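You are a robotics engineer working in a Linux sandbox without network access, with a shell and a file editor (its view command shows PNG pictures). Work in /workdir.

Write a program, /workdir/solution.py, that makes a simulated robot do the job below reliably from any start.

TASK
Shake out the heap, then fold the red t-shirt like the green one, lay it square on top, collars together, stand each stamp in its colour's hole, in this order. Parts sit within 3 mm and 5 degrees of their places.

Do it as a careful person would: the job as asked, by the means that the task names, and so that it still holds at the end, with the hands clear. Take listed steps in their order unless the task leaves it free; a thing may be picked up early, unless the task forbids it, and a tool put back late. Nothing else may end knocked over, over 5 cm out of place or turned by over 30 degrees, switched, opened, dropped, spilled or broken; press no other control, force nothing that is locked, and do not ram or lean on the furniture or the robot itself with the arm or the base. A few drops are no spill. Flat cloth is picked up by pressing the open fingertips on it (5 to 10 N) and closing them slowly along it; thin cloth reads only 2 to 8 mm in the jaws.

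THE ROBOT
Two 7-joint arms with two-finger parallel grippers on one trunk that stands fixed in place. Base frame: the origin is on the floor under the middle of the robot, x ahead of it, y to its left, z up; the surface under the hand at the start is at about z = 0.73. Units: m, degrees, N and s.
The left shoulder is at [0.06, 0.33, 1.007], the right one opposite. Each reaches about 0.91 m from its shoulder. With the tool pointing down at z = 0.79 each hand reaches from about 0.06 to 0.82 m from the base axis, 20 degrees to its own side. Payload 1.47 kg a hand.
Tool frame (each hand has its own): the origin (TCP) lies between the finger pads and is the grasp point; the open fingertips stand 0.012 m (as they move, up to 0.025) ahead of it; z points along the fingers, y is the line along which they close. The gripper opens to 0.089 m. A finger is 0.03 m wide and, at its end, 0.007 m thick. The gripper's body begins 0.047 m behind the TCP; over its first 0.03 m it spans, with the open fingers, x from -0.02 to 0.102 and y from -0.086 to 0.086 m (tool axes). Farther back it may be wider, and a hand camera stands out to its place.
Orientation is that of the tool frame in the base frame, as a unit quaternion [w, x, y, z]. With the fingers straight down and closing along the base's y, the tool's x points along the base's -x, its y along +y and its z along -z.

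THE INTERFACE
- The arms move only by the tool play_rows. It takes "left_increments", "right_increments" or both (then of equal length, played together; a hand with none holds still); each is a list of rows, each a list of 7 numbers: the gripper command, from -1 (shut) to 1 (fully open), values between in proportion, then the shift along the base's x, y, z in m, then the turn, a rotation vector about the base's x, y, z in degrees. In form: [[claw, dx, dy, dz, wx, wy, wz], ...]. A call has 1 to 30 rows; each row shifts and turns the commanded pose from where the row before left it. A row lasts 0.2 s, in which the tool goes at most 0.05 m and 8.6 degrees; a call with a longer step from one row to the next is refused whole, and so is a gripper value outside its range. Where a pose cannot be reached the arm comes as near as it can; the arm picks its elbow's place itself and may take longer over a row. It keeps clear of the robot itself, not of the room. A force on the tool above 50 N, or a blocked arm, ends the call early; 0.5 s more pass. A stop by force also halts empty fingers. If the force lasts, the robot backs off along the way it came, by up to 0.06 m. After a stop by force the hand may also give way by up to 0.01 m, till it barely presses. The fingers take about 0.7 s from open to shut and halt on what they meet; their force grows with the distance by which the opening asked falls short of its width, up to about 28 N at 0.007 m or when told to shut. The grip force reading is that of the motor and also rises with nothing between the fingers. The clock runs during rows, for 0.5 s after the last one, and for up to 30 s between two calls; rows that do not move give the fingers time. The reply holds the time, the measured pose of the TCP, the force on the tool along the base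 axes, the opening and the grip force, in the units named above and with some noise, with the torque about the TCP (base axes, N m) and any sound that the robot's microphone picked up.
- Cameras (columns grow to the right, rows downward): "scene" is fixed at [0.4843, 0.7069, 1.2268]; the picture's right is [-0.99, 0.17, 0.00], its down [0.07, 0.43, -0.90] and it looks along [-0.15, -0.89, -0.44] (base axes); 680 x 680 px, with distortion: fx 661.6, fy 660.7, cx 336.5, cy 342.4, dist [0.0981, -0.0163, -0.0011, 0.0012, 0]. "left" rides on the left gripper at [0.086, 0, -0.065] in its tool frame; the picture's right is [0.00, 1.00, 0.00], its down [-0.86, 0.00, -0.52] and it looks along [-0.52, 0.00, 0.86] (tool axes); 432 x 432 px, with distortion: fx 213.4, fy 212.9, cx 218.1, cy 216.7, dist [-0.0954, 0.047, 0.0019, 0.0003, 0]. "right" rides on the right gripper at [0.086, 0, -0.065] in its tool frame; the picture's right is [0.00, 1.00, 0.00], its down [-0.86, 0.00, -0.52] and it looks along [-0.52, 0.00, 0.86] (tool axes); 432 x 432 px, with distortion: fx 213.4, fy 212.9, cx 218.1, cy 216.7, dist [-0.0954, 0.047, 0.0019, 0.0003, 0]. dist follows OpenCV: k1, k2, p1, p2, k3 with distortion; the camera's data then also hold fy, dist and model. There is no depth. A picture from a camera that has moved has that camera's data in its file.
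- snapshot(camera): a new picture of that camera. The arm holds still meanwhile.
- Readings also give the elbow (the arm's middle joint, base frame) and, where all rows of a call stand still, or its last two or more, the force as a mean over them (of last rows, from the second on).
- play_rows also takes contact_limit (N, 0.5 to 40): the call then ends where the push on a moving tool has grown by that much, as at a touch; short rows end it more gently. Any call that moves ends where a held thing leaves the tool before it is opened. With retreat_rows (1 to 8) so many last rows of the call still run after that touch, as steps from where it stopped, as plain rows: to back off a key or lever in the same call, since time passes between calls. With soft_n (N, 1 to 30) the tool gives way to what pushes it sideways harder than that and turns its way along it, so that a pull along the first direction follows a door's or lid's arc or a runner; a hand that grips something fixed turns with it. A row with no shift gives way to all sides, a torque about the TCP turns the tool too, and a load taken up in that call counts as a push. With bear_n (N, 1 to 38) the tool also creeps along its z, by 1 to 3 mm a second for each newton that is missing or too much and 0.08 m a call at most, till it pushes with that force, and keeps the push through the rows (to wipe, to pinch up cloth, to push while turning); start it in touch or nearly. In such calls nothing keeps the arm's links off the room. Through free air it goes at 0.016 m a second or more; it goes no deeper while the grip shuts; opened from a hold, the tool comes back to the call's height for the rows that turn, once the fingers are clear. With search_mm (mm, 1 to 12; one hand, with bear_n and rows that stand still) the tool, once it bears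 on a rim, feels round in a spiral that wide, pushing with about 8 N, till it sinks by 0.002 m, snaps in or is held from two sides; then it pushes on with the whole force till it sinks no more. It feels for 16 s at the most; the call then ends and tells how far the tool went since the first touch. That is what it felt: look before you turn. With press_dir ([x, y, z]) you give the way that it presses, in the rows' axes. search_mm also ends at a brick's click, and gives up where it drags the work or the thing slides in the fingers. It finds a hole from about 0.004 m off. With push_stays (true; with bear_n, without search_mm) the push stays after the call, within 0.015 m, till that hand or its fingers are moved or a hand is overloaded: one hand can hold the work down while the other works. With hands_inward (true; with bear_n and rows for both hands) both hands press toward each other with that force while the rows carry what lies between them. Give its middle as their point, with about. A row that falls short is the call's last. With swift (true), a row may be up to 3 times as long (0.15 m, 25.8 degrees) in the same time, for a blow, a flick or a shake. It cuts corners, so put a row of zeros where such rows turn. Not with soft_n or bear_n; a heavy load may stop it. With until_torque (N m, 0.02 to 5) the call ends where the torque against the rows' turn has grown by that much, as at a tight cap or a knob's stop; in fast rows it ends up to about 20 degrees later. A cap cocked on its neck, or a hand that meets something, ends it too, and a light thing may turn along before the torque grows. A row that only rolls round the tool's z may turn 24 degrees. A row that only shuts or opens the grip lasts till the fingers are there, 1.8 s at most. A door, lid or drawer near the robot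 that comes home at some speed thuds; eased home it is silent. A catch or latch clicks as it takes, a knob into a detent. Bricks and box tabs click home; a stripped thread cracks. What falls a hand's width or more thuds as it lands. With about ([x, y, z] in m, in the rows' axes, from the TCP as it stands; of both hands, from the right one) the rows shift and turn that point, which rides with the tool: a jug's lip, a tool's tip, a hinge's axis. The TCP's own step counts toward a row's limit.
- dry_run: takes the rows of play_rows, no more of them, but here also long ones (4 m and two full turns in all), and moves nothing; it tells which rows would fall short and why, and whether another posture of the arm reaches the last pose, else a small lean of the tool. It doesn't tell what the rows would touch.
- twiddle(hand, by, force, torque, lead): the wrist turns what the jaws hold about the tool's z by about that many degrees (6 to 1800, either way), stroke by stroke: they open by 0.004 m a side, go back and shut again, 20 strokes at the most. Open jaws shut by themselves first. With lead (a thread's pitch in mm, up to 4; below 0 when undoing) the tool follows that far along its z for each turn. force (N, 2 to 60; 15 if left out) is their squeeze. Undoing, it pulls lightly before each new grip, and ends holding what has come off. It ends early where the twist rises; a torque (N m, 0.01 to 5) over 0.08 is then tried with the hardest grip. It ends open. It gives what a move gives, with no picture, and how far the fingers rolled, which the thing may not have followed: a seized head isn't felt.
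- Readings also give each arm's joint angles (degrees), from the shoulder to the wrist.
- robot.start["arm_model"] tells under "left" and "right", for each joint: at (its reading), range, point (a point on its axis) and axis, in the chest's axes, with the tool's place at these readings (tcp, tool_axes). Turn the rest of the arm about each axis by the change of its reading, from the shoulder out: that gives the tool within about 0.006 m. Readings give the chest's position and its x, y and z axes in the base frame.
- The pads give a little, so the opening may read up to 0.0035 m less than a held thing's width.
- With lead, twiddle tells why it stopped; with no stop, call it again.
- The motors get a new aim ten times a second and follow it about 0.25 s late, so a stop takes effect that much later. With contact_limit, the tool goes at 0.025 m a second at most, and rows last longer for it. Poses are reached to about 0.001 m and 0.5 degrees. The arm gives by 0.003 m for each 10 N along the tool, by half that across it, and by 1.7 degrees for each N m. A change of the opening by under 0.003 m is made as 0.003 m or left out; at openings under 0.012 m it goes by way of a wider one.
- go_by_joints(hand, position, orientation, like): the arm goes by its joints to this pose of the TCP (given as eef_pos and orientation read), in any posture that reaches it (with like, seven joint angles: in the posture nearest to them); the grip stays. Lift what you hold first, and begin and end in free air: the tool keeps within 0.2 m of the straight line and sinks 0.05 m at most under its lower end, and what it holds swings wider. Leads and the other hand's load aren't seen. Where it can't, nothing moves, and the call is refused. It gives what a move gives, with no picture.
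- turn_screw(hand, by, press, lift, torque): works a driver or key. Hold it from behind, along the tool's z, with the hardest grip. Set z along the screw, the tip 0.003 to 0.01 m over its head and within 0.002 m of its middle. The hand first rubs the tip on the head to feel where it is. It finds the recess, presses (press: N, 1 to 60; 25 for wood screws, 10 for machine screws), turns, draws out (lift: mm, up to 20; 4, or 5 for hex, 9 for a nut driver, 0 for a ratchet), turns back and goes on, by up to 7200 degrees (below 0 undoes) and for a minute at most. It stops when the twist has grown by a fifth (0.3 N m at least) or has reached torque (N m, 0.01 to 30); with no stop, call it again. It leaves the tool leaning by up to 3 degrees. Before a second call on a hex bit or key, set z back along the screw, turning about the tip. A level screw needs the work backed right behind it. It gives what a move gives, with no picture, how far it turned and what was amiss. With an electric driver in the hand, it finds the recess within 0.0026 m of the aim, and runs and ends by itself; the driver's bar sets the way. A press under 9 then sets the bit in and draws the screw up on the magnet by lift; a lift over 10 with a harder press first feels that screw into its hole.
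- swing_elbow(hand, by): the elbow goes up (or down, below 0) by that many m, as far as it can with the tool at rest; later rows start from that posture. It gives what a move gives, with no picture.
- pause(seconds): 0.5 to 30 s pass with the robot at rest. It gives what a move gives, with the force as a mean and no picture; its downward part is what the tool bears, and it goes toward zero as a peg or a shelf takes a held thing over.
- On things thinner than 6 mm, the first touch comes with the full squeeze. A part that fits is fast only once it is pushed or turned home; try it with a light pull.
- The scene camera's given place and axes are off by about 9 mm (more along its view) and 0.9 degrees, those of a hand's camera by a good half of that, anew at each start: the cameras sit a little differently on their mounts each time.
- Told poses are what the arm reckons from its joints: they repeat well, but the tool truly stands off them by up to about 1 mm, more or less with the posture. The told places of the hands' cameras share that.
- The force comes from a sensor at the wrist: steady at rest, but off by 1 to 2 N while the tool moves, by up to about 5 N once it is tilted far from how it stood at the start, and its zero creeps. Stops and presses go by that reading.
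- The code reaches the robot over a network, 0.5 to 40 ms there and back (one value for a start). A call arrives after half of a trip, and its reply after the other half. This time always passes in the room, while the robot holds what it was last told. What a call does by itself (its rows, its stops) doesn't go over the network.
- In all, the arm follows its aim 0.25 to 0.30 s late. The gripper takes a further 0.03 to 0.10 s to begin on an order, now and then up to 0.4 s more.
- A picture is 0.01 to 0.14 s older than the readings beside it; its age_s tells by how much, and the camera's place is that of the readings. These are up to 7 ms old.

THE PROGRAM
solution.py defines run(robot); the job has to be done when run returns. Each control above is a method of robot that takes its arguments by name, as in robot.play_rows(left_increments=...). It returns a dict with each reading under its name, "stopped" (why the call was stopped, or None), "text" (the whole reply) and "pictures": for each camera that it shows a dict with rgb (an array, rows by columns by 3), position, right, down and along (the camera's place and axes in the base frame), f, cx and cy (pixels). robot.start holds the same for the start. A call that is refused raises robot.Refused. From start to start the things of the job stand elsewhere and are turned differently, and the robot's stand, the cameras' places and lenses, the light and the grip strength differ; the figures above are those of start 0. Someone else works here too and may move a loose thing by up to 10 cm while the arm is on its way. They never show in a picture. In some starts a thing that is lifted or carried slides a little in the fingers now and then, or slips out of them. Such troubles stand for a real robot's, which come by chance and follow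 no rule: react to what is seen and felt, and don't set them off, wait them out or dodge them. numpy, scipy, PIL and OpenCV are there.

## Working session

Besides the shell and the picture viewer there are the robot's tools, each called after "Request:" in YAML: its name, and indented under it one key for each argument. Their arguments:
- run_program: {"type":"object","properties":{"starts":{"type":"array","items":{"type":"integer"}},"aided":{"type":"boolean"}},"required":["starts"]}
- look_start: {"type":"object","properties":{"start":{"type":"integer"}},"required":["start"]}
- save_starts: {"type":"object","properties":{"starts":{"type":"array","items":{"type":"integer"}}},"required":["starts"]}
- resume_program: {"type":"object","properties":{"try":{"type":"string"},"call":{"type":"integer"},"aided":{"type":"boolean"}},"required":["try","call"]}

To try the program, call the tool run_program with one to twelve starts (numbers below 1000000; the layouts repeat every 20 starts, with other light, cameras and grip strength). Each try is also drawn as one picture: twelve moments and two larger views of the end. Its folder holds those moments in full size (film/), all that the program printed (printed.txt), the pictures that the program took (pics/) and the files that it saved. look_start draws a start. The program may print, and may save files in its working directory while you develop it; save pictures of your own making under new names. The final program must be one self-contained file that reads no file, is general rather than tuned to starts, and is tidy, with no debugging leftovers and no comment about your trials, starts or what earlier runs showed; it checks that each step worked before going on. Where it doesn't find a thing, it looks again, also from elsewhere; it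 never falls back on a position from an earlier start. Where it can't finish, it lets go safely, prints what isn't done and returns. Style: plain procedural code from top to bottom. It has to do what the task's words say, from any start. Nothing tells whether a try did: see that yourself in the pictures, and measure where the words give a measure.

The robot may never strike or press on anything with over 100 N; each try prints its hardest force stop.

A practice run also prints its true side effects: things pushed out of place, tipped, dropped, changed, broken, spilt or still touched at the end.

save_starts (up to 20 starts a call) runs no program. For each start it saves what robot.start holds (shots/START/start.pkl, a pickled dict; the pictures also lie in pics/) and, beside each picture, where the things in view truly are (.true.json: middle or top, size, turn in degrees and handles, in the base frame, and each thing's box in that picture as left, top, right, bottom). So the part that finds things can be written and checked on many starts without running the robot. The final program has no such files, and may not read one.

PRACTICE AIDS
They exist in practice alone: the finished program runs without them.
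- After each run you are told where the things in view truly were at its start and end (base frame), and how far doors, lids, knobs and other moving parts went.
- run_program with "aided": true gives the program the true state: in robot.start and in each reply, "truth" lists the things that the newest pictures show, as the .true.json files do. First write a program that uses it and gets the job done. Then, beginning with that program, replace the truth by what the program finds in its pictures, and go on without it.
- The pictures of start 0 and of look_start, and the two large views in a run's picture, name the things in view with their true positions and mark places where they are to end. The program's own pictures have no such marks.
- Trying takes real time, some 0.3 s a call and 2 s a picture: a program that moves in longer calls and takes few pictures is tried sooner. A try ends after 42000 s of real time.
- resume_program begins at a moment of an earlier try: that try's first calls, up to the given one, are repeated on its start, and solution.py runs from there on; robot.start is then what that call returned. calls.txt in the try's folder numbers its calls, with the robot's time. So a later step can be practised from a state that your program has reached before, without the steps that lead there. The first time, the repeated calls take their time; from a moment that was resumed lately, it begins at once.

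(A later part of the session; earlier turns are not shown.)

```bash
cd /workdir; cat src/e_cloth*
```

```text
# ---------------------------------------------------------------- handling cloth
#
# A hold is (place, closing direction, route). A route's rows are (x, y, height, turn): where the
# fingertips go after the pinch, how high over the table, and how far the hand has turned by then.

BITE = 0.036
PILE_TILTS = (-14, -7, 0, 7, 14, 24)
P = dict(attempts=16, rounds=12, limit=27000, hard=33000, narrow=0.016)


def fingertips_at(xy, height, yaw, lean, width):
    cos, sin = heading(length(lean))
    return at(xy - 0.024 * sin * unit(lean), TABLE + height + 0.024 * cos + 0.012 * sin, yaw, lean, width)


def cloth_way(hand, hold, yaw, tilt, bed):
    """The states of one hand: high over the cloth, coming down on it, shut on it, and along its route."""
    place, _, route = hold
    ahead = heading(yaw)
    lean = np.clip(1.3 * reach_lean(hand, place, TABLE + 0.08) @ ahead - tilt, -35, 35)
    corner = 0.010 * np.clip(lean / 14, -1, 1)
    states = [fingertips_at(place + corner * ahead, height, yaw, lean * ahead, width)
              for height, width in ((0.13, BITE), (0.09, BITE), (bed + 0.024, BITE), (bed, BITE), (bed + 0.012, 0))]
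    for *xy, height, turn in route:
        ahead = heading(yaw + turn)
        states.append(fingertips_at(xy + corner * ahead, height, yaw + turn, reach_lean(hand, xy, TABLE + height + 0.024) - tilt * ahead, 0))
    return np.array(states)


def cloth_plan(options, bed=0.001, slack=45, tilts=(0,)):
    """Of several options, each {hand: hold}, the plan that suits the arms best; or None.

    The fingers close up to `slack` degrees off the hold's direction, or farther off where nothing else works.
    """
    plans = []
    for holds in options:
        ways, costs = {h: [] for h in holds}, {h: [] for h in holds}
        for h, hold in holds.items():
            for off in np.linspace(-slack, slack, 5):
                for yaw in (hold[1] + off - 90, hold[1] + off + 90):
                    for tilt in tilts:
                        ways[h].append(cloth_way(h, hold, yaw, tilt, bed))
                        costs[h].append(3e-4 * abs(off) + 4e-4 * length(ways[h][-1][2, 4:6]))
        room, plan = best_plan(ways, costs)
        note('option', room, state['worth'], {h: (w[3], j.round()) for h, (w, j) in plan.items()})
        if room > 0:
            plans.append((state['worth'], plan, holds))
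    if not plans and slack < 40:
        return cloth_plan(options, bed, slack + 18, tilts)
    return max(plans, key=lambda entry: entry[0], default=(0, None, None))[1:]


def legs(plan, part, shifts=None):
    """The legs of `go` for a slice of a plan's states."""
    ways = {h: way[part] + (shifts[h] if shifts else 0) for h, (way, _) in plan.items()}
    return [dict(zip(ways, states)) for states in zip(*ways.values())]


def holding(hand):
    return state['aim'][hand][6] < 0.001 < reading(hand, 'width')


def pinch(shirt, plan, holds):
    """Pinches the cloth as planned, if it still lies as it was seen; tells whether all hands hold it."""
    if not begin_plan(plan) or not go(*legs(plan, slice(1, 2)), {'rows': 2}):
        return False
    for hand, (place, _, _) in holds.items():
        places = place + grid((-0.03, -0.03), (0.031, 0.031), 0.005)
        to_cloth, to_print = (length(places[..., None, :] - shirt[part]).min(-1, initial=1) for part in ('cloth', 'print'))
        differ = np.mean((shows(snapshot(hand), places, TABLE + 0.004, 'red') != (to_cloth < CELL)) & (to_print > 0.015))
        note('differ', hand, differ)
        if differ > 0.3:
            return False
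    near, low, raised = legs(plan, slice(2, 5))
    unloaded = {h: reading(h, 'force')[2] for h in plan}
    if not go(near, dict(low, rows=2)):
        return False
    for _ in range(int((min(s[2] for s in low.values()) - TABLE - 0.02) / 0.0015)):
        light = [h for h in plan if reading(h, 'force')[2] < unloaded[h] + 2]
        if light:
            go({h: at(z=state['aim'][h][2] - 0.0015) for h in light})
    shut = {h: at(z=state['aim'][h][2] + 0.002, width=0) for h in plan}
    return go(dict(shut, rows=2), {'rows': 2}, raised) and all(holding(h) for h in plan)


def let_go(strokes):
    """Opens the hands, strokes the pinched edge over by each one's shift and leaves."""
    state['held at'] = state['aim'][min(strokes)][:2]
    go({h: at(width=0.028) for h in strokes}, {'rows': 2}, {h: at(state['aim'][h][:2] + shift) for h, shift in strokes.items()})
    go_home(*strokes)


def give_up_hold():
    """After a failed move: lays down on the free part of the table whatever is still held."""
    held = [h for h in HANDS if holding(h)][:1]
    others = [h for h in HANDS if h not in held]
    go({h: at(width=0.04) for h in others}, {'rows': 2})
    go_home(*others)
    for hand in held:
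        if state['aim'][hand][2] > TABLE + 0.2 or state['aim'][hand][1] < strip_middle()[1] + 0.04:
            free = state['shirt place'] = work_pose()[:2] - 0.08
            for xy, z in ((state['aim'][hand][:2], 1.25), (free, 1.25), (free, TABLE + 0.08)):
                go({hand: at(xy, z, None, reach_lean(hand, xy, z))})
        go({hand: at(width=0.04)}, {'rows': 2})
        go_home(hand)


def across_hands():
    return angle(state['aim']['left'][:2] - state['aim']['right'][:2])


def shake(hands):
    direction = heading(across_hands() - 90 if len(hands) == 2 else 50)
    strokes = [dict({h: at(state['aim'][h][:2] + side * direction) for h in hands}, step=0.14) for side in (0.05, -0.05, 0.05, -0.05, 0)]
    return go(*strokes, {'rows': 10 if len(hands) == 2 else 1}, swift=True)


def handle(shirt, options, goal, hang=0, stretch=0.0, stroke=0.025, **planning):
    """Pinches the shirt and takes it along the best of the options' routes, which leave it near `goal`.

    With `hang`, so many rows of the route come after the shirt is stretched and shaken.
    Tells whether that went well; gives None where the arms can follow none of the routes.
    """
    plan, holds = cloth_plan(options, **planning)
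    if plan is None:
        return None
    done = pinch(shirt, plan, holds)
    if done:
        state['shirt place'] = goal
    done = done and go(*legs(plan, slice(5, -hang or None)))
    if done and stretch:
        go(dict({h: at(state['aim'][h][:2] + side * stretch * heading(across_hands())) for h, side in zip(HANDS, (1, -1))}, step=0.005), contact_limit=2.5)
        note('stretched', length(state['aim']['left'][:2] - state['aim']['right'][:2]))
    if done and hang:
        shifts = {h: np.r_[(state['aim'][h] - way[-hang - 1])[:2], np.zeros(5)] for h, (way, _) in plan.items()}
        done = all(holding(h) for h in plan) and shake(plan) and go(*legs(plan, slice(-hang, None), shifts))
    if not done or not all(holding(h) for h in plan):
        give_up_hold()
        return False
    let_go({h: stroke * unit(route[-1][:2] - route[-2][:2]) for h, (_, _, route) in holds.items()})
    return True


# ---------------------------------------------------------------- spreading the shirt

def inward(shirt, tip):
    """The direction in which the cloth lies from a place on its rim."""
    return unit(shirt['cloth'][length(shirt['cloth'] - tip) < 0.035].mean(0) - tip)


def edge_hold(shirt, tip, route, depth=0.013):
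    """A hold on the rim, whose route is given for the rim's place."""
    way_in = inward(shirt, tip)
    route = np.array(route, float)
    route[:, :2] += depth * heading(angle(way_in) + route[:, 3])
    return tip + depth * way_in, angle(way_in), route


def farthest(shirt, place):
    return shirt['rim'][np.argmax(length(shirt['rim'] - place))]


def nearest(shirt, place):
    return shirt['rim'][np.argmin(length(shirt['rim'] - place))]


def shake_into_rope(shirt, tips):
    """Shakes the shirt by one of some places on its rim and lays it down as a long rope."""
    end = np.array([0.46, work_pose()[1] + 0.32])
    start = end - (0.04, 0.53)
    holds = [edge_hold(shirt, tip, [(*(2 * tip + start) / 3, 0.2, 0), (*start, 0.52, 0), (*(end - (0, 0.05)), 0.05, 0), (*end, 0.02, 0)]) for tip in tips]
    return handle(shirt, [{'left': hold} for hold in holds], end - (0, 0.21), hang=2, bed=0.003, slack=60)


def hang_and_lay(shirt, pairs, hanging, stretch, last, aside=0.0, stroke=0.025):
    """Lifts the shirt by a pair of places (left, right), stretches and shakes it, and draws it out on the table.

    `hanging` is how far it hangs down, and `last` where along the work area's first axis the hands come down.
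    """
    options, work, drop, first = [], work_pose(), hanging + 0.025, last - np.sign(last) * (hanging + 0.04)
    high, start, low, end = placed(work, np.c_[(0.5 * first, first, last - 0.07 * np.sign(last), last), [aside] * 4])
    for left, right in pairs:
        middle, half, line = (left + right) / 2, length(left - right) / 2, angle(left - right)
        turn = wrap(work[2] - line)
        stations = [(middle + (high - middle) * share, 0.06 + (drop - 0.06) * share, turn * share) for share in np.linspace(0, 1, 5)]
        stations += [(start, drop - 0.02, turn), (low, 0.05, turn), (end, 0.010, turn)]
        routes = [[(*(centre + side * half * heading(line + by)), height, by) for centre, height, by in stations] for side in (1, -1)]
        if abs(turn) < 130:
            options.append({h: edge_hold(shirt, tip, route) for h, tip, route in zip(HANDS, (left, right), routes)})
    return handle(shirt, options, work[:2], hang=3, stretch=stretch, stroke=stroke, bed=0.002)


def over_tray(shirt):
    return np.sum(np.abs(local(tray_pose(), shirt['cloth'])).max(1) < 0.15) > 150


def take_off_tray(shirt):
    """Lifts the shirt off the tray by its middle and lays it on the free part of the table."""
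    place, free = shirt['cloth'][np.argmin(length(shirt['cloth'] - shirt['cloth'].mean(0)))], work_pose()[:2] - (0.06, 0.08)
    route = np.array([(*place, 0.2, 0), (*place, 0.42, 0), (*(free - (0, 0.08)), 0.42, 0), (*free, 0.05, 0)])
    return handle(shirt, [{hand: (place, 0, route)} for hand in HANDS], free, bed=0.029, slack=72)


def outermost(shirt, ahead):
    """The two places on the rim that lie farthest to the left and right, `ahead` along the work area's first axis."""
    return [shirt['rim'][np.argmax(local(work_pose(), shirt['rim']) @ (ahead, side))] for side in (1, -1)]


def apex_and_end(shirt):
    """For a shirt that was laid by two far corners: the corner that trailed, and the nearer of the two."""
    ends = outermost(shirt, 0.5)
    apex = shirt['rim'][np.argmin(shirt['rim'] @ heading(angle(ends[0] - ends[1]) - 90))]
    return apex, min(ends, key=lambda end: abs(length(end - apex) - 0.3))


def both_ways(a, b):
    return [(a, b), (b, a)]


def spreading_steps(shirt, history):
    """The steps that may spread the shirt further, the most promising first."""
    area, hems, collar, last = shirt['area'], shirt['hems'], shirt['collar'] is not None, history[-1]
    fitting = {'tray': over_tray(shirt),
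               'side': (area > 0.115 and collar and 1 in hems or area > 0.09 and shirt['misfit'] < 0.007) and history[-4:] != ['side'] * 4,
               'hem': len(hems) == 2 and (area > 0.11 or last == 'diagonal') and 'hem' not in history[-2:],
               'shoulders': collar and (area > 0.095 or last == 'diagonal') and 'shoulders' not in history[-2:],
               'tail': last in ('corner', 'shoulders') and 0.28 < length(np.subtract(*outermost(shirt, -1.25))) < 0.35,
               'corner': last == 'diagonal' and area > 0.045,
               'diagonal': history[-2:] == ['rope'] * 2,
               'rope': True,
               'any rope': True}
    return [step for step, fits in fitting.items() if fits]


def spreading_step(shirt, step):
    """Takes one step; tells whether it went well, or gives None where the arms can't take it."""
    if step == 'tray':
        return take_off_tray(shirt)
    if step == 'side':
        stroke = np.random.choice([0.025, 0.045])
        note('stroke', stroke)
        return hang_and_lay(shirt, [[nearest(shirt, placed(shirt['pose'], point)) for point in (HEM, SLEEVE)]], 0.41, 0.012, 0.18, stroke=stroke)
    if step == 'hem':
        return hang_and_lay(shirt, both_ways(*(nearest(shirt, hem) for hem in shirt['hems'].values())), 0.43, 0.025, -0.175)
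    if step == 'shoulders':
        pair = [nearest(shirt, placed(shirt['collar'], SHOULDER * (side, 1))) for side in (1, -1)]
        return hang_and_lay(shirt, both_ways(*pair), 0.40, 0.012, 0.22)
    if step == 'tail':
        return hang_and_lay(shirt, both_ways(*outermost(shirt, -1.25)), 0.44, 0.025, 0.24)
    if step == 'corner':
        return hang_and_lay(shirt, both_ways(*apex_and_end(shirt)), 0.44, 0.04, 0.24)
    tip = farthest(shirt, state.get('held at', shirt['cloth'].mean(0)))
    if step == 'diagonal':
        return hang_and_lay(shirt, [(farthest(shirt, tip), tip)], 0.31, 0.04, 0.135, aside=0.04)
    return shake_into_rope(shirt, [tip] if step == 'rope' else shirt['rim'][::len(shirt['rim']) // 4])


def lies_spread(shirt):
    """Tells whether the shirt lies flat and face down in the work area, with its collar toward the tray.

    Its far edge and sleeve may be turned back a little.
    """
    work, pose = work_pose(), shirt['pose']
    in_place = abs(wrap(pose[2] - work[2] + 183)) < 14 and length(placed(pose, CHEST) - work[:2]) < 0.08
    across, far = local(pose, shirt['rim'])[:, 0], edges(shirt, pose, np.linspace(0.03, 0.21, 4))[1]
    note('SIDES', across.max(), across.min(), far)
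    flat = shirt['misfit'] < 0.007 and across.max() > 0.225 and across.min() < -0.15 and np.abs(far - 0.145).max() < 0.028
    return in_place and flat and len(shirt['print']) < 300


def spread_shirt():
    """Shakes the shirt out till it lies spread; gives it as it lies then, or None."""
    history = ['']
    for attempt in range(P['attempts']):
        shirt = see_shirt()
        if shirt is None or time.time() > state['began'] + P['hard']:
            return None
        survey(shirt)
        note('SHIRT', attempt, history[-1], 'area', shirt['area'], 'print', len(shirt['print']), shirt['pose'], 'misfit', shirt['misfit'], 'hems', list(shirt['hems']), 'collar', shirt['collar'] is not None)
        if history[-1] == 'side' and lies_spread(shirt):
            return shirt
        for step in spreading_steps(shirt, history):
            done = spreading_step(shirt, step)
            note('STEP', step.replace(' ', '_'), done)
            if done is not None:
                history.append(step.split()[-1] if done else 'failed')
                break
    return None


# ---------------------------------------------------------------- folding

def fold_side(shirt, pose, side, crease):
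    """Folds one side, with its sleeve, over onto the back, so far from the middle line."""
    holds = []
    for point, way_in in ((HEM + (0, 0.017), (-1, 0)), (CUFF, (-1, -0.1))):
        way_in = unit(placed(pose, np.multiply(way_in, (side, 1))) - pose[:2])
        place = nearest(shirt, placed(pose, point * (side, 1))) + 0.011 * way_in
        across, up = local(pose, place) * (side, 1)
        radius = 0.9 * (across - crease)
        route = [(*placed(pose, (side * (across - radius + (radius - 0.012) * cos), up)), 0.016 + 0.8 * (radius - 0.02) * sin, 0)
                 for cos, sin in heading(np.array([40, 75, 110, 145, 180]))]
        holds.append((place, angle(way_in), np.array(route)))
    return handle(shirt, [dict(zip(HANDS, holds))], placed(pose, CHEST), slack=30)


def end_of(shirt, toward, inset):
    """The pose of the middle of one end of the narrow shirt, two places to hold as seen from there, and the shirt's length."""
    box, size = box_of(shirt, toward)
    sides = edges(shirt, box, [size[1] / 2 - 0.036])[:, 0]
    end = np.r_[placed(box, ((sides[0] - sides[1]) / 2, size[1] / 2)), box[2]]
    rim, half = local(end, shirt['rim']), max(sides.mean() - 0.014, 0.064)
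    depth = np.mean([rim[np.abs(rim[:, 0] - across) < 0.004, 1].max(initial=-0.03) for across in (half, -half)])
    return end, np.array([(half, depth - inset), (-half, depth - inset)]), size[1]


def end_holds(end, places, stations):
    """The holds that take two places (left, right) on an end, as seen from that end, along some stations.

    A station is (x, y, height, turn) for the middle of that end.
    """
    return {hand: (placed(end, place), end[2], np.array([(*placed((x, y, end[2] + turn), place), height, turn) for x, y, height, turn in stations]))
            for hand, place in zip(HANDS, places)}


def fold_in_half(shirt, toward):
    """Draws the narrow shirt within reach by its shoulders and lays them over onto its hem."""
    end, places, span = end_of(shirt, toward, 0.015)
    draw = max(min(placed(end, (0, -span))[1] - 0.26, end[1] - strip_middle()[1] + 0.04) / 0.94, -0.035)
    stations = [(*placed(end, (0, up)), height, 0) for up, height in
                ((draw / 2, 0.07), (draw, 0.12), (draw - 0.086, 0.168), (draw - 0.196, 0.162), (draw - 0.281, 0.10), (draw - 0.331, 0.028))]
    note('HALF', end, places.ravel(), span, draw)
    return handle(shirt, [end_holds(end, pair, stations) for pair in both_ways(*places)], placed(end, (0, draw - 0.275)), slack=16, tilts=PILE_TILTS)


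def carry_to_pile(shirt, toward, green):
    """Lifts the folded shirt by its fold and lays it on the green one, its collar first."""
    end, places, _ = end_of(shirt, toward, 0.011)
    pile, half = green['pose'], green['size'][1] / 2
    turn = wrap(pile[2] + 180 - end[2])
    free = np.array([max(placed(pile, (0, half - 0.01))[0], 0.4), max(end[1], strip_middle()[1] + 0.12)])
    stations = [(*(end[:2] + (free - end[:2]) * share), height, turn * by)
                for share, by, height in ((0.1, 0, 0.10), (0.4, 0.3, 0.21), (0.7, 0.65, 0.28), (1, 1, 0.30))]
    stations += [(*placed(pile, (across, half + ahead)), height, turn) for across, ahead, height in
                 ((-0.04, 0.018, 0.30), (-0.01, 0.018, 0.295), (0.004, 0.018, 0.285), (0.004, 0.018, 0.265), (0.004, 0.018, 0.24), (0.004, 0.018, 0.24),
                  (0.004, -0.042, 0.195), (0.003, -0.152, 0.10), (0.002, 0.009 - 2 * half, 0.045))]
    return handle(shirt, [end_holds(end, places, stations)], pile[:2], bed=0.004, slack=16, tilts=PILE_TILTS)


def make_fold(shirt, fold, *arguments):
    """Makes a fold, anew where the pinch missed; gives the shirt as it lies then, or None."""
    for _ in range(3):
        before = len(shirt['cloth'])
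        done = fold(shirt, *arguments)
        note('STEP', fold.__name__.replace('fold_side', 'fold').replace('fold_in_half', 'half'), done)
        shirt = None if done is None else see_shirt()
        if shirt is None or len(shirt['cloth']) < 0.9 * before:
            return shirt
    return None


def fold_sides(shirt, width):
    """Folds the far side and then the near one onto the back; gives the narrow shirt if it came out straight and so wide, or None."""
    pose, ups = shirt['pose'], np.linspace(0.02, 0.38, 7)
    shirt = make_fold(shirt, fold_side, pose, -1, width / 2)
    if shirt is None:
        return None
    pose, misfit = align(shirt, pose)
    off = edges(shirt, pose, ups)[1] - width / 2
    note('FOLDED', 1, pose, misfit, off)
    if misfit > 0.009 or np.abs(off).max() > 0.018:
        return None
    shirt = make_fold(shirt, fold_side, pose, 1, width / 2 - np.clip(np.median(off), -0.005, 0.005))
    if shirt is None:
        return None
    off = edges(shirt, pose, ups).sum(0) - width
    note('FOLDED', 2, box_of(shirt, pose[2]), off, len(shirt['print']))
    return shirt if np.abs(off).max() < 0.025 and abs(box_of(shirt, pose[2])[1][1] - NECK[1]) < 0.025 else None


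def lies_folded(shirt, toward, green):
    """Tells whether the shirt lies on the table in about the green one's size, with its print up."""
    size = box_of(shirt, toward)[1]
    note('FOLDED', 3, box_of(shirt, toward), len(shirt['print']))
    return np.abs(size - green['size']).max() < 0.03 and len(shirt['print']) > 0.45 * len(green['print']) and not over_tray(shirt)


def untidiness(red, green, pile):
    """How far the red shirt is from lying neatly on the green one, which lies at `pile`; up to 1 is neat."""
    rim = local(pile, red['rim'])
    beyond = np.r_[rim.max(0), -rim.min(0)] - np.tile(green['size'], 2) / 2
    prints = local(pile, red['print'].mean(0)) - local(green['pose'], green['print'].mean(0))
    faults = [np.abs(beyond).max() / 0.016,
              np.abs(red['size'] - green['size'] - 0.009).max() / 0.017,
              abs(wrap(red['pose'][2] - pile[2])) / 4,
              (1 - len(red['cloth']) * CELL ** 2 / red['size'].prod()) / 0.135,
              abs(local(pile, red['collar'])[0]) / 0.02,
              length(prints) / 0.022,
              (1 - len(red['print']) / len(green['print'])) / 0.4]
    note('LAID', np.round(faults, 2), beyond, red['size'], prints)
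    return max(faults)


def lay_on_pile(shirt, toward):
    """Lays the folded shirt on the green one; gives how untidily it lies there, or None if it doesn't."""
    for _ in range(3):
        green = shirt and find_tray() and see_pile('green')
        if not green or not lies_folded(shirt, toward, green):
            return None
        tray = tray_pose()
        note('PILE', green['pose'], green['size'])
        done = carry_to_pile(shirt, toward, green)
        note('STEP', 'pile', done)
        if done is None:
            return None
        if done:
            red = find_tray() and see_pile('red')
            pile = np.r_[placed(tray_pose(), local(tray, green['pose'][:2])), green['pose'][2] + tray_pose()[2] - tray[2]]
            return red and untidiness(red, green, pile)
        shirt = see_shirt()
    return None


def fold_shirt():
    """Spreads and folds the shirt and lays it on the green one, anew till it lies there neatly.

    Gives how untidily it lies there in the end, or None if it doesn't.
    """
    for patience in range(P['rounds']):
        note('ROUND', patience)
        spread = spread_shirt()
        green = spread and find_tray() and see_pile('green')
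        narrow = green and fold_sides(spread, green['size'][0] - P['narrow'])
        folded = narrow and make_fold(narrow, fold_in_half, spread['pose'][2])
        fault = folded and lay_on_pile(folded, spread['pose'][2])
        if fault and fault < 1 + 0.05 * patience or time.time() > state['began'] + P['limit']:
            break
    return fault
```

```bash
cd /workdir; cat src/f_stamps* src/g_main* dev/m_full.py dev/wrap.py dev/film.py dev/build.sh dev/steps.sh
```

```text
# ---------------------------------------------------------------- the stamps
#
# A stamp is (place, axis): where its middle is, and the direction from its foot to its knob.

PROFILE = np.array([(0.005, 0.0105), (0.038, 0.011), (0.042, 0.009), (0.048, 0.011), (0.053, 0.011), (0.059, 0.0065)])
UP = np.array([0, 0, 1.0])
CARRY_Z = TABLE + 0.13
STANDING_Z = TABLE + 0.052
LYING_Z = TABLE + 0.027


def match_stamp(picture, colour, place, axis):
    """How well a picture shows a stamp with this axis near a place, and just where."""
    z, step, reach = TABLE + (STAMP_HEIGHT / 2 if axis[2] else STAMP_RADIUS), 0.0005, 0.012
    circle = heading(np.arange(0, 360, 15)) @ np.linalg.svd([axis])[2][1:]
    surface = (PROFILE[:, :1, None] - STAMP_HEIGHT / 2) * axis + PROFILE[:, 1:, None] * circle
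    for _ in range(2):
        rays = np.r_[place, z] + surface - picture['place']
        shadow = picture['place'][:2] + rays[..., :2] * (z - picture['place'][2]) / rays[..., 2:]
        low, high = shadow.min((0, 1)) - 0.005, shadow.max((0, 1)) + 0.005
        inside = np.zeros(grid(low, high, step).shape[:2], np.uint8)
        for part in np.round(8 * (np.concatenate([shadow[:-1], shadow[1:]], 1) - low)[..., ::-1] / step).astype(np.int32):
            cv2.fillConvexPoly(inside, cv2.convexHull(part), 1, shift=3)
        outside = cv2.dilate(inside, cv2.getStructuringElement(cv2.MORPH_ELLIPSE, (15, 15))) - inside
        view = dye(picture, grid(low - reach, high + reach, step), z, colour)
        scores = cv2.matchTemplate(np.float32(view), np.float32(inside / inside.sum() - outside / outside.sum()), cv2.TM_CCORR)
        place = place - reach + step * np.argwhere(scores > scores.max() - 0.02).mean(0)
    return scores.max(), place, axis


def stamp_in(picture, colour, around, span):
    """The stamp of a colour that stands or lies near a place; or None."""
    places = grid(np.array(around) - span, np.array(around) + span, CELL)
    matches = []
    for patch in patches(shows(picture, places, TABLE + 0.02, colour)):
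        points = places[patch]
        on_strip = np.all(np.abs(local(tray_pose(), points.mean(0)) - (-0.117, 0)) < (0.015, 0.14))
        if 0.0002 < len(points) * CELL ** 2 < 0.003 and not on_strip:
            line = np.r_[np.linalg.eigh(np.cov(points.T))[1][:, 1], 0]
            matches += [match_stamp(picture, colour, points.mean(0), axis) for axis in (UP, line, -line)]
    best = max(matches, key=lambda match: match[0] + 0.03 * match[2][2], default=(0,))
    note('match', colour, [round(float(m[0]), 2) for m in matches])
    return best[1:] if best[0] > 0.4 else None


def find_stamps(colours):
    """The stamps of these colours that are on the table."""
    found = {}
    for shift in ((0, 0), (0, 0.14), (0.08, -0.08), (-0.2, 0.3), (0.12, 0.3)):
        picture = look('right', beside_tray() + shift, TABLE, 0.42)
        for colour in colours if picture else ():
            found[colour] = found.get(colour) or stamp_in(picture, colour, beside_tray() + shift, 0.25)
        if all(map(found.get, colours)):
            break
    for colour, stamp in found.items():
        picture = stamp and not stamp[1][2] and look('right', stamp[0], TABLE, 0.2)
        found[colour] = picture and stamp_in(picture, colour, stamp[0], 0.06) or stamp
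    return {colour: stamp for colour, stamp in found.items() if stamp}


def in_its_hole(picture, colour):
    """Tells whether a hole shows its ring's colour, and about as brightly."""
    places = state['rings'][colour] + np.array([0.003, 0.006, 0.016])[:, None, None] * heading(np.arange(0, 360, 20))
    brightness = np.median(colours_at(picture, places, STRIP_Z).max(-1), 1)
    return shows(picture, places[:2], STRIP_Z, colour).mean() > 0.5 and brightness[0] > 0.7 * brightness[2]


def sight_in():
    """Takes out what is left of the right camera's offset, from a ring as seen from two opposite sides."""
    hole, row = state['rings']['yellow'], tray_pose()[2]
    ways = [filled(at(hole, CLEAR_Z, yaw, (0, 0), WIDE), at(z=CARRY_Z - 0.02), at(yaw=yaw + turn)) for yaw in (row, row + 180) for turn in (-180, 180)]
    room, plan = best_plan({'right': ways})
    sightings = []
    if room > 0 and begin_plan(plan):
        for s in plan['right'][0][1:]:
            picture = go({'right': s}, {'rows': 2}) and snapshot('right')
            sightings.append(ring_near(picture, hole) if picture else None)
        note('sight in', room, sightings)
        if all(seen is not None for seen in sightings):
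            state['mount']['right'][:3] += picture['axes'] @ np.r_[(sightings[0] - sightings[1]) / 2, 0]
    go_home('right')


def crowding(place, yaw, half_width, obstacles):
    """The cost of how near the open fingers come to other things."""
    beyond = np.abs(local((*place, yaw), obstacles)) - (half_width, 0.017)
    return 3 * max(0.012 - length(np.maximum(beyond, 0)).min(initial=1), 0)


def stamp_way(place, low, yaw, tilt, width, goal, goal_low, goal_yaw, goal_tilt):
    """High up, in sight of the stamp, over it, at it, up again, round the tray's corner, over the goal and at the goal."""
    goal_yaw = yaw + wrap(goal_yaw - yaw)
    start, end = local(tray_pose(), np.array([place, goal]))
    corner, beside = placed(tray_pose(), [(min(start[0], -0.19), min(start[1], 0.23)), (min(end[0], -0.19), end[1])])
    high = at(place - 0.04 * (tilt > -20) * heading(yaw), CARRY_Z + 0.03, yaw, min(tilt, 0) * heading(yaw), width)
    return filled(high, at(z=STANDING_Z + 0.055), at(place, lean=tilt * heading(yaw)), at(z=low), at(z=CARRY_Z), at(corner),
                  at(beside, None, goal_yaw, goal_tilt * heading(goal_yaw)), at(goal), at(z=goal_low))


def take_stamp(colour, stamp, ways, costs):
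    """Grips a stamp and carries it over the goal of the best of the ways; gives that way, or None."""
    tried = np.array([s[3] for s in state['grips'] if length(s[:2] - stamp[0]) < 0.02])
    costs = [cost + 2e-5 * abs(way[-1, 3] - way[0, 3]) + 0.01 * np.sum(np.abs(wrap(way[0, 3] - tried)) < 25) for way, cost in zip(ways, costs)]
    room, plan = best_plan({'right': ways}, {'right': costs})
    way = plan['right'][0][1:]
    state['grips'].append(way[2].copy())
    note('stamp', colour, stamp, room, way[1], way[-1], plan['right'][1].round())
    if room < 0 or not begin_plan(plan) or not go({'right': way[0]}, {'rows': 2}):
        return None
    seen = stamp_in(snapshot('right'), colour, stamp[0], 0.06)
    note('close look', seen)
    if seen is None or length(seen[0] - stamp[0]) > 0.012 or abs(seen[1] @ stamp[1]) < 0.97:
        return None
    way[1:4, :2] += seen[0] - stamp[0]
    if go({'right': way[1]}) and go({'right': way[2], 'step': 0.02}, contact_limit=5) and go({'right': at(width=0)}):
        carry = [{'right': np.r_[s[:6], 0], 'step': 0.035} for s in way[3:-1]]
        if abs(reading('right', 'width') - 2 * STAMP_RADIUS) < 0.005 or abs(reading('right', 'width') - STAMP_HEIGHT) < 0.005:
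            if go(*carry, {'rows': 2}) and holding('right'):
                return way
    if holding('right'):
        put_back(way)
    return None


def lower_stamp(z):
    """Lowers the held stamp till it touches; gives how far over the expected height the hand then is."""
    go({'right': at(z=z + 0.03)})
    go({'right': at(z=z - 0.008), 'step': 0.005}, contact_limit=3)
    return reading('right', 'eef_pos')[2] - z


def release_stamp():
    go({'right': at(width=reading('right', 'width') + 0.016), 'rows': 3}, {'rows': 2}, {'right': at(z=CARRY_Z), 'step': 0.03})


def put_back(way):
    if state['aim']['right'][2] > STANDING_Z + 0.002:
        back = way[3:-1][:1 + np.argmin(length(way[3:-1, :2] - state['aim']['right'][:2]))][::-1]
        if go({'right': at(z=CARRY_Z)}, *[{'right': np.r_[s[:6], 0], 'step': 0.035} for s in back]):
            lower_stamp(way[2, 2])
    release_stamp()


def free_place():
    return placed(tray_pose(), (-0.27, 0.14))


def raise_stamp(colour, stamp, obstacles):
    """Brings a fallen stamp a step on: to the free table with its knob toward the arm, and there upright."""
    place, line = stamp[0], angle(stamp[1])
    free = free_place()
    inward_yaw = angle(shoulder('right')[:2] - free) + 25
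    if length(place - free) < 0.06 and abs(wrap(line - inward_yaw)) < 30:
        goals = [(placed(tray_pose(), spot), line + turn) for spot in ((-0.27, 0.06), (-0.35, 0.07), (-0.23, -0.02)) for turn in range(-150, 180, 30)]
        ways = [stamp_way(place + 0.011 * heading(line), LYING_Z, line, -60, 0.04, goal, TABLE + 0.039, yaw, 30) for goal, yaw in goals]
        costs = [max(0.13 - length(obstacles - goal).min(initial=1), 0) for goal, _ in goals]
    else:
        obstacles = np.r_[obstacles, placed(tray_pose(), along(0.145 * np.array([(1, 1), (1, -1), (-1, -1), (-1, 1), (1, 1)])))]
        grips = [(place + shift * heading(line + turn), line + turn, width, tilt) for turn, width in ((0, 0.036), (180, 0.036), (90, 0.072), (-90, 0.072))
                 for shift in (0, -0.008, 0.008) for tilt in (0, -15, 15)]
        ways = [stamp_way(spot, LYING_Z + 2e-4 * abs(tilt), yaw, tilt, width, free, LYING_Z, yaw - line + inward_yaw, tilt) for spot, yaw, width, tilt in grips]
        costs = [crowding(spot, yaw, width / 2 + 0.015, obstacles) + 0.2 * width + 0.3 * length(spot - place) + 2e-4 * abs(tilt) for spot, yaw, width, tilt in grips]
    way = take_stamp(colour, stamp, ways, costs)
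    if way is not None:
        note('set down', lower_stamp(way[-1, 2]))
        release_stamp()
    return way is not None


def seat_stamp(colour, stamp, obstacles):
    """Stands an upright stamp in its hole; tells whether it went straight in."""
    hole, row = state['rings'][colour], tray_pose()[2]
    grips = [(yaw, tilt, end) for yaw in range(0, 360, 15) for tilt in (0, -12, 12, -24, 24) for end in (row, row + 180)]
    ways = [stamp_way(stamp[0], STANDING_Z, yaw, tilt, 0.044, hole, STANDING_Z + 0.004, end, tilt) for yaw, tilt, end in grips]
    way = take_stamp(colour, stamp, ways, [crowding(stamp[0], yaw, 0.036, obstacles) + 3e-5 * tilt ** 2 for yaw, tilt, _ in grips])
    if way is None:
        return False
    picture = snapshot('right')
    seen = ring_near(picture, hole)
    note('hole', hole, seen)
    if seen is None or shows(picture, seen + 0.016 * heading(np.arange(0, 360, 20))[None], STRIP_Z, colour).mean() < 0.5:
        put_back(way)
        return False
    state['rings'] = {name: ring + seen - hole for name, ring in state['rings'].items()}
    go({'right': at(seen, way[-1, 2] + 0.03)}, {'rows': 2})
    note('off', reading('right', 'eef_pos')[:2] - seen)
    go({'right': at(2 * seen - reading('right', 'eef_pos')[:2])})
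    over = lower_stamp(way[-1, 2])
    note('depth', over)
    straight_in = over < 0.004
    if not straight_in:
        search = {'search_mm': 6} if over > 0.016 else {}
        call('play_rows', right_increments=[[-1, 0, 0, 0, 0, 0, 0]] * 6, bear_n=8, press_dir=[0, 0, -1], **search)
        state['aim']['right'] = measured('right', state['aim']['right'])
        over = reading('right', 'eef_pos')[2] - way[-1, 2]
        note('depth', over)
    if over > 0.008:
        put_back(way)
    else:
        release_stamp()
    return straight_in


def stand_stamps():
    """Stands the stamps in their holes, from the near end of the row on; gives the colours that are still out."""
    missing, failures = COLOURS[::-1], []
    for attempt in range(24):
        picture = find_tray()
        if picture is None:
            break
        missing = [colour for colour in COLOURS[::-1] if not in_its_hole(picture, colour)]
        stamps = find_stamps(missing) if missing else {}
        note('stamps', missing, stamps)
        if not stamps:
            break
        if attempt == 0:
            sight_in()
        rank = {colour: failures.count(colour) // 2 + (0 if axis[2] else 0.1 + length(place - free_place())) for colour, (place, axis) in stamps.items()}
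        for colour in sorted(rank, key=rank.get):
            stamp = stamps.pop(colour)
            circle = STAMP_RADIUS * heading(np.arange(0, 360, 30))
            obstacles = np.reshape([place + shift * axis[:2] + circle for place, axis in stamps.values() for shift in (-0.017, 0.017)], (-1, 2))
            done = seat_stamp(colour, stamp, obstacles) if stamp[1][2] else raise_stamp(colour, stamp, obstacles)
            go_home('right')
            if not done:
                failures.append(colour)
            if not done or not stamp[1][2]:
                break
    return missing


# ---------------------------------------------------------------- the job

def get_ready(robot):
    """Brings both hands home, finds the tray and the wall and sets the cameras right."""
    start = robot.start
    state.update(robot=robot, reply=start, model=start['arm_model'], chest=np.array(start['chest position']),
                 mount={h: np.zeros(6) for h in HANDS}, white={}, grips=[], began=time.time())
    state['aim'] = {h: measured(h, at(yaw=0, width=WIDE)) for h in HANDS}
    state['wall'] = shoulder('right')[1] - 0.15
    for hand, side in zip(HANDS, (-1, 1)):
        unwind = 40 * side * np.sign(reading(hand, 'joint angles')[6])
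        go({hand: at(HOME[hand][:2], HOME[hand][2], state['aim'][hand][3] + unwind)})
    for hand in HANDS[::-1]:
        if not any(('rings' in state and tries == 0 or find_tray()) and calibrate(hand) for tries in range(3)):
            return False
    state['wall'] = find_wall()
    note('wall', state['wall'])
    return True


def run(robot):
    if not get_ready(robot):
        print('Not done: the tray with its holes was not found, so the shirt and the stamps were left as they are.')
        return
    fault = fold_shirt()
    if fault is None:
        print('Not done: the red t-shirt does not lie folded on the green one, so the stamps were left as they are.')
        return
    missing = stand_stamps()
    if fault > 1.3:
        print('Not done: the red t-shirt lies on the green one, but not neatly.')
    if missing:
        print('Not done: these stamps are not in their holes:', ', '.join(missing))
    if fault <= 1.3 and not missing:
        print('Done: the red t-shirt lies folded on the green one and the stamps stand in their holes.')
_run = run
def run(robot):
    P.update(limit=4800, hard=6000)
    guarded(_run, robot)
# ================= development only
import pickle as _pickle
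np.set_printoptions(precision=4, suppress=True, linewidth=250)
def note(*a):
    with open('log.txt', 'a') as f:
        print('  *', *[round(v, 4) if isinstance(v, float) else v for v in a], file=f)
class Logged:
    def __init__(s, robot):
        s.robot, s.start, s.Refused, s.n, s.t, s.truth = robot, robot.start, robot.Refused, 0, robot.start.get('t', 0), {}
        s.keep(robot.start)
        note('began', time.time())
    def keep(s, r):
        for th in r.get('truth', []):
            s.truth[th['name']] = th
    def __getattr__(s, name):
        def f(**kw):
            t = time.time()
            try:
                r = getattr(s.robot, name)(**kw)
            except s.Refused as e:
                note('REFUSED', name, e); raise
            s.n += 1
            s.keep(r)
            with open('calls.pkl', 'ab') as o:
                _pickle.dump((name, kw, {k: v for k, v in r.items() if k != 'pictures'}, {k: state.get(k) for k in ('mount', 'white', 'wall', 'rings')}), o)
            with open('log.txt', 'a') as o:
                if 't' in r:
                    n = max([len(v) for k, v in kw.items() if k.endswith('increments')] + [0])
                    print('#%d %s n=%d t=%.1f dt=%.1f real=%.0f' % (s.n, name, n, r['t'], r['t'] - s.t, time.time() - t),
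                          *[f"| {h[0]} {np.array(r[h+'_eef_pos'])} w={r[h+'_width']} F={r[h+'_force']} J={np.round(r[h+'_joint angles']).astype(int).tolist()}"
                            for h in HANDS if kw.get('hand') == h or h + '_increments' in kw], file=o)
                    s.t = r['t']
                    for line in r['text'].split('\n'):
                        if not line.startswith(('t:', 'left_', 'right_', 'chest', 'left joints allow', 'right joints allow')):
                            print('   >', line, file=o)
                else:
                    print('#%d SNAP %s' % (s.n, kw.get('camera')), file=o)
            return r
        return f
def guarded(job, robot):
    import traceback
    robot = Logged(robot)
    try:
        job(robot)
    except Exception:
        note('CRASH', traceback.format_exc()); print('CRASH', traceback.format_exc()[-300:])
    note('ended', time.time())
def peek(tag, *cameras):
    for camera in cameras or ('scene',):
        note('PEEK', tag)
        state['robot'].snapshot(camera=camera)
_let_go, _shake, _see, _pile = let_go, shake, see_shirt, see_pile
def let_go(strokes):
    peek('held')
    _let_go(strokes)
def shake(hands):
    done = _shake(hands)
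    peek('hang')
    return done
def truth():
    t = state['robot'].truth.get('red t-shirt')
    note('TRUE', t and {k: v for k, v in t.items() if k not in ('name', 'box')})
def see_shirt():
    shirt = _see()
    note('SEEN', 'shirt'); truth()
    return shirt
def see_pile(tint):
    pile = _pile(tint)
    note('SEEN', tint); truth()
    return pile
#!/bin/bash
# build.sh main.py : development build
cd /workdir; cat src/*.py dev/wrap.py "$@" > solution.py; python3 -m py_compile solution.py
#!/bin/bash
for d in runs/$1_start*; do echo "== ${d##*start}: $(grep -h '\* STEP\|\* ROUND\|\* LAID\|\* began\|\* ended\|CRASH\|REFUSED' $d/log.txt | awk '$2=="began"{t=$3;next} $2=="ended"{printf "[%d s]", $3-t;next} $2=="ROUND"{printf "| ";next} $2=="LAID"{printf "LAID ";next} $2!="STEP"{printf "%s ",$2;next} {printf "%s%s ", $3, ($4=="True"?"":($4=="None"?"(n)":"(X)"))}')"; done
```

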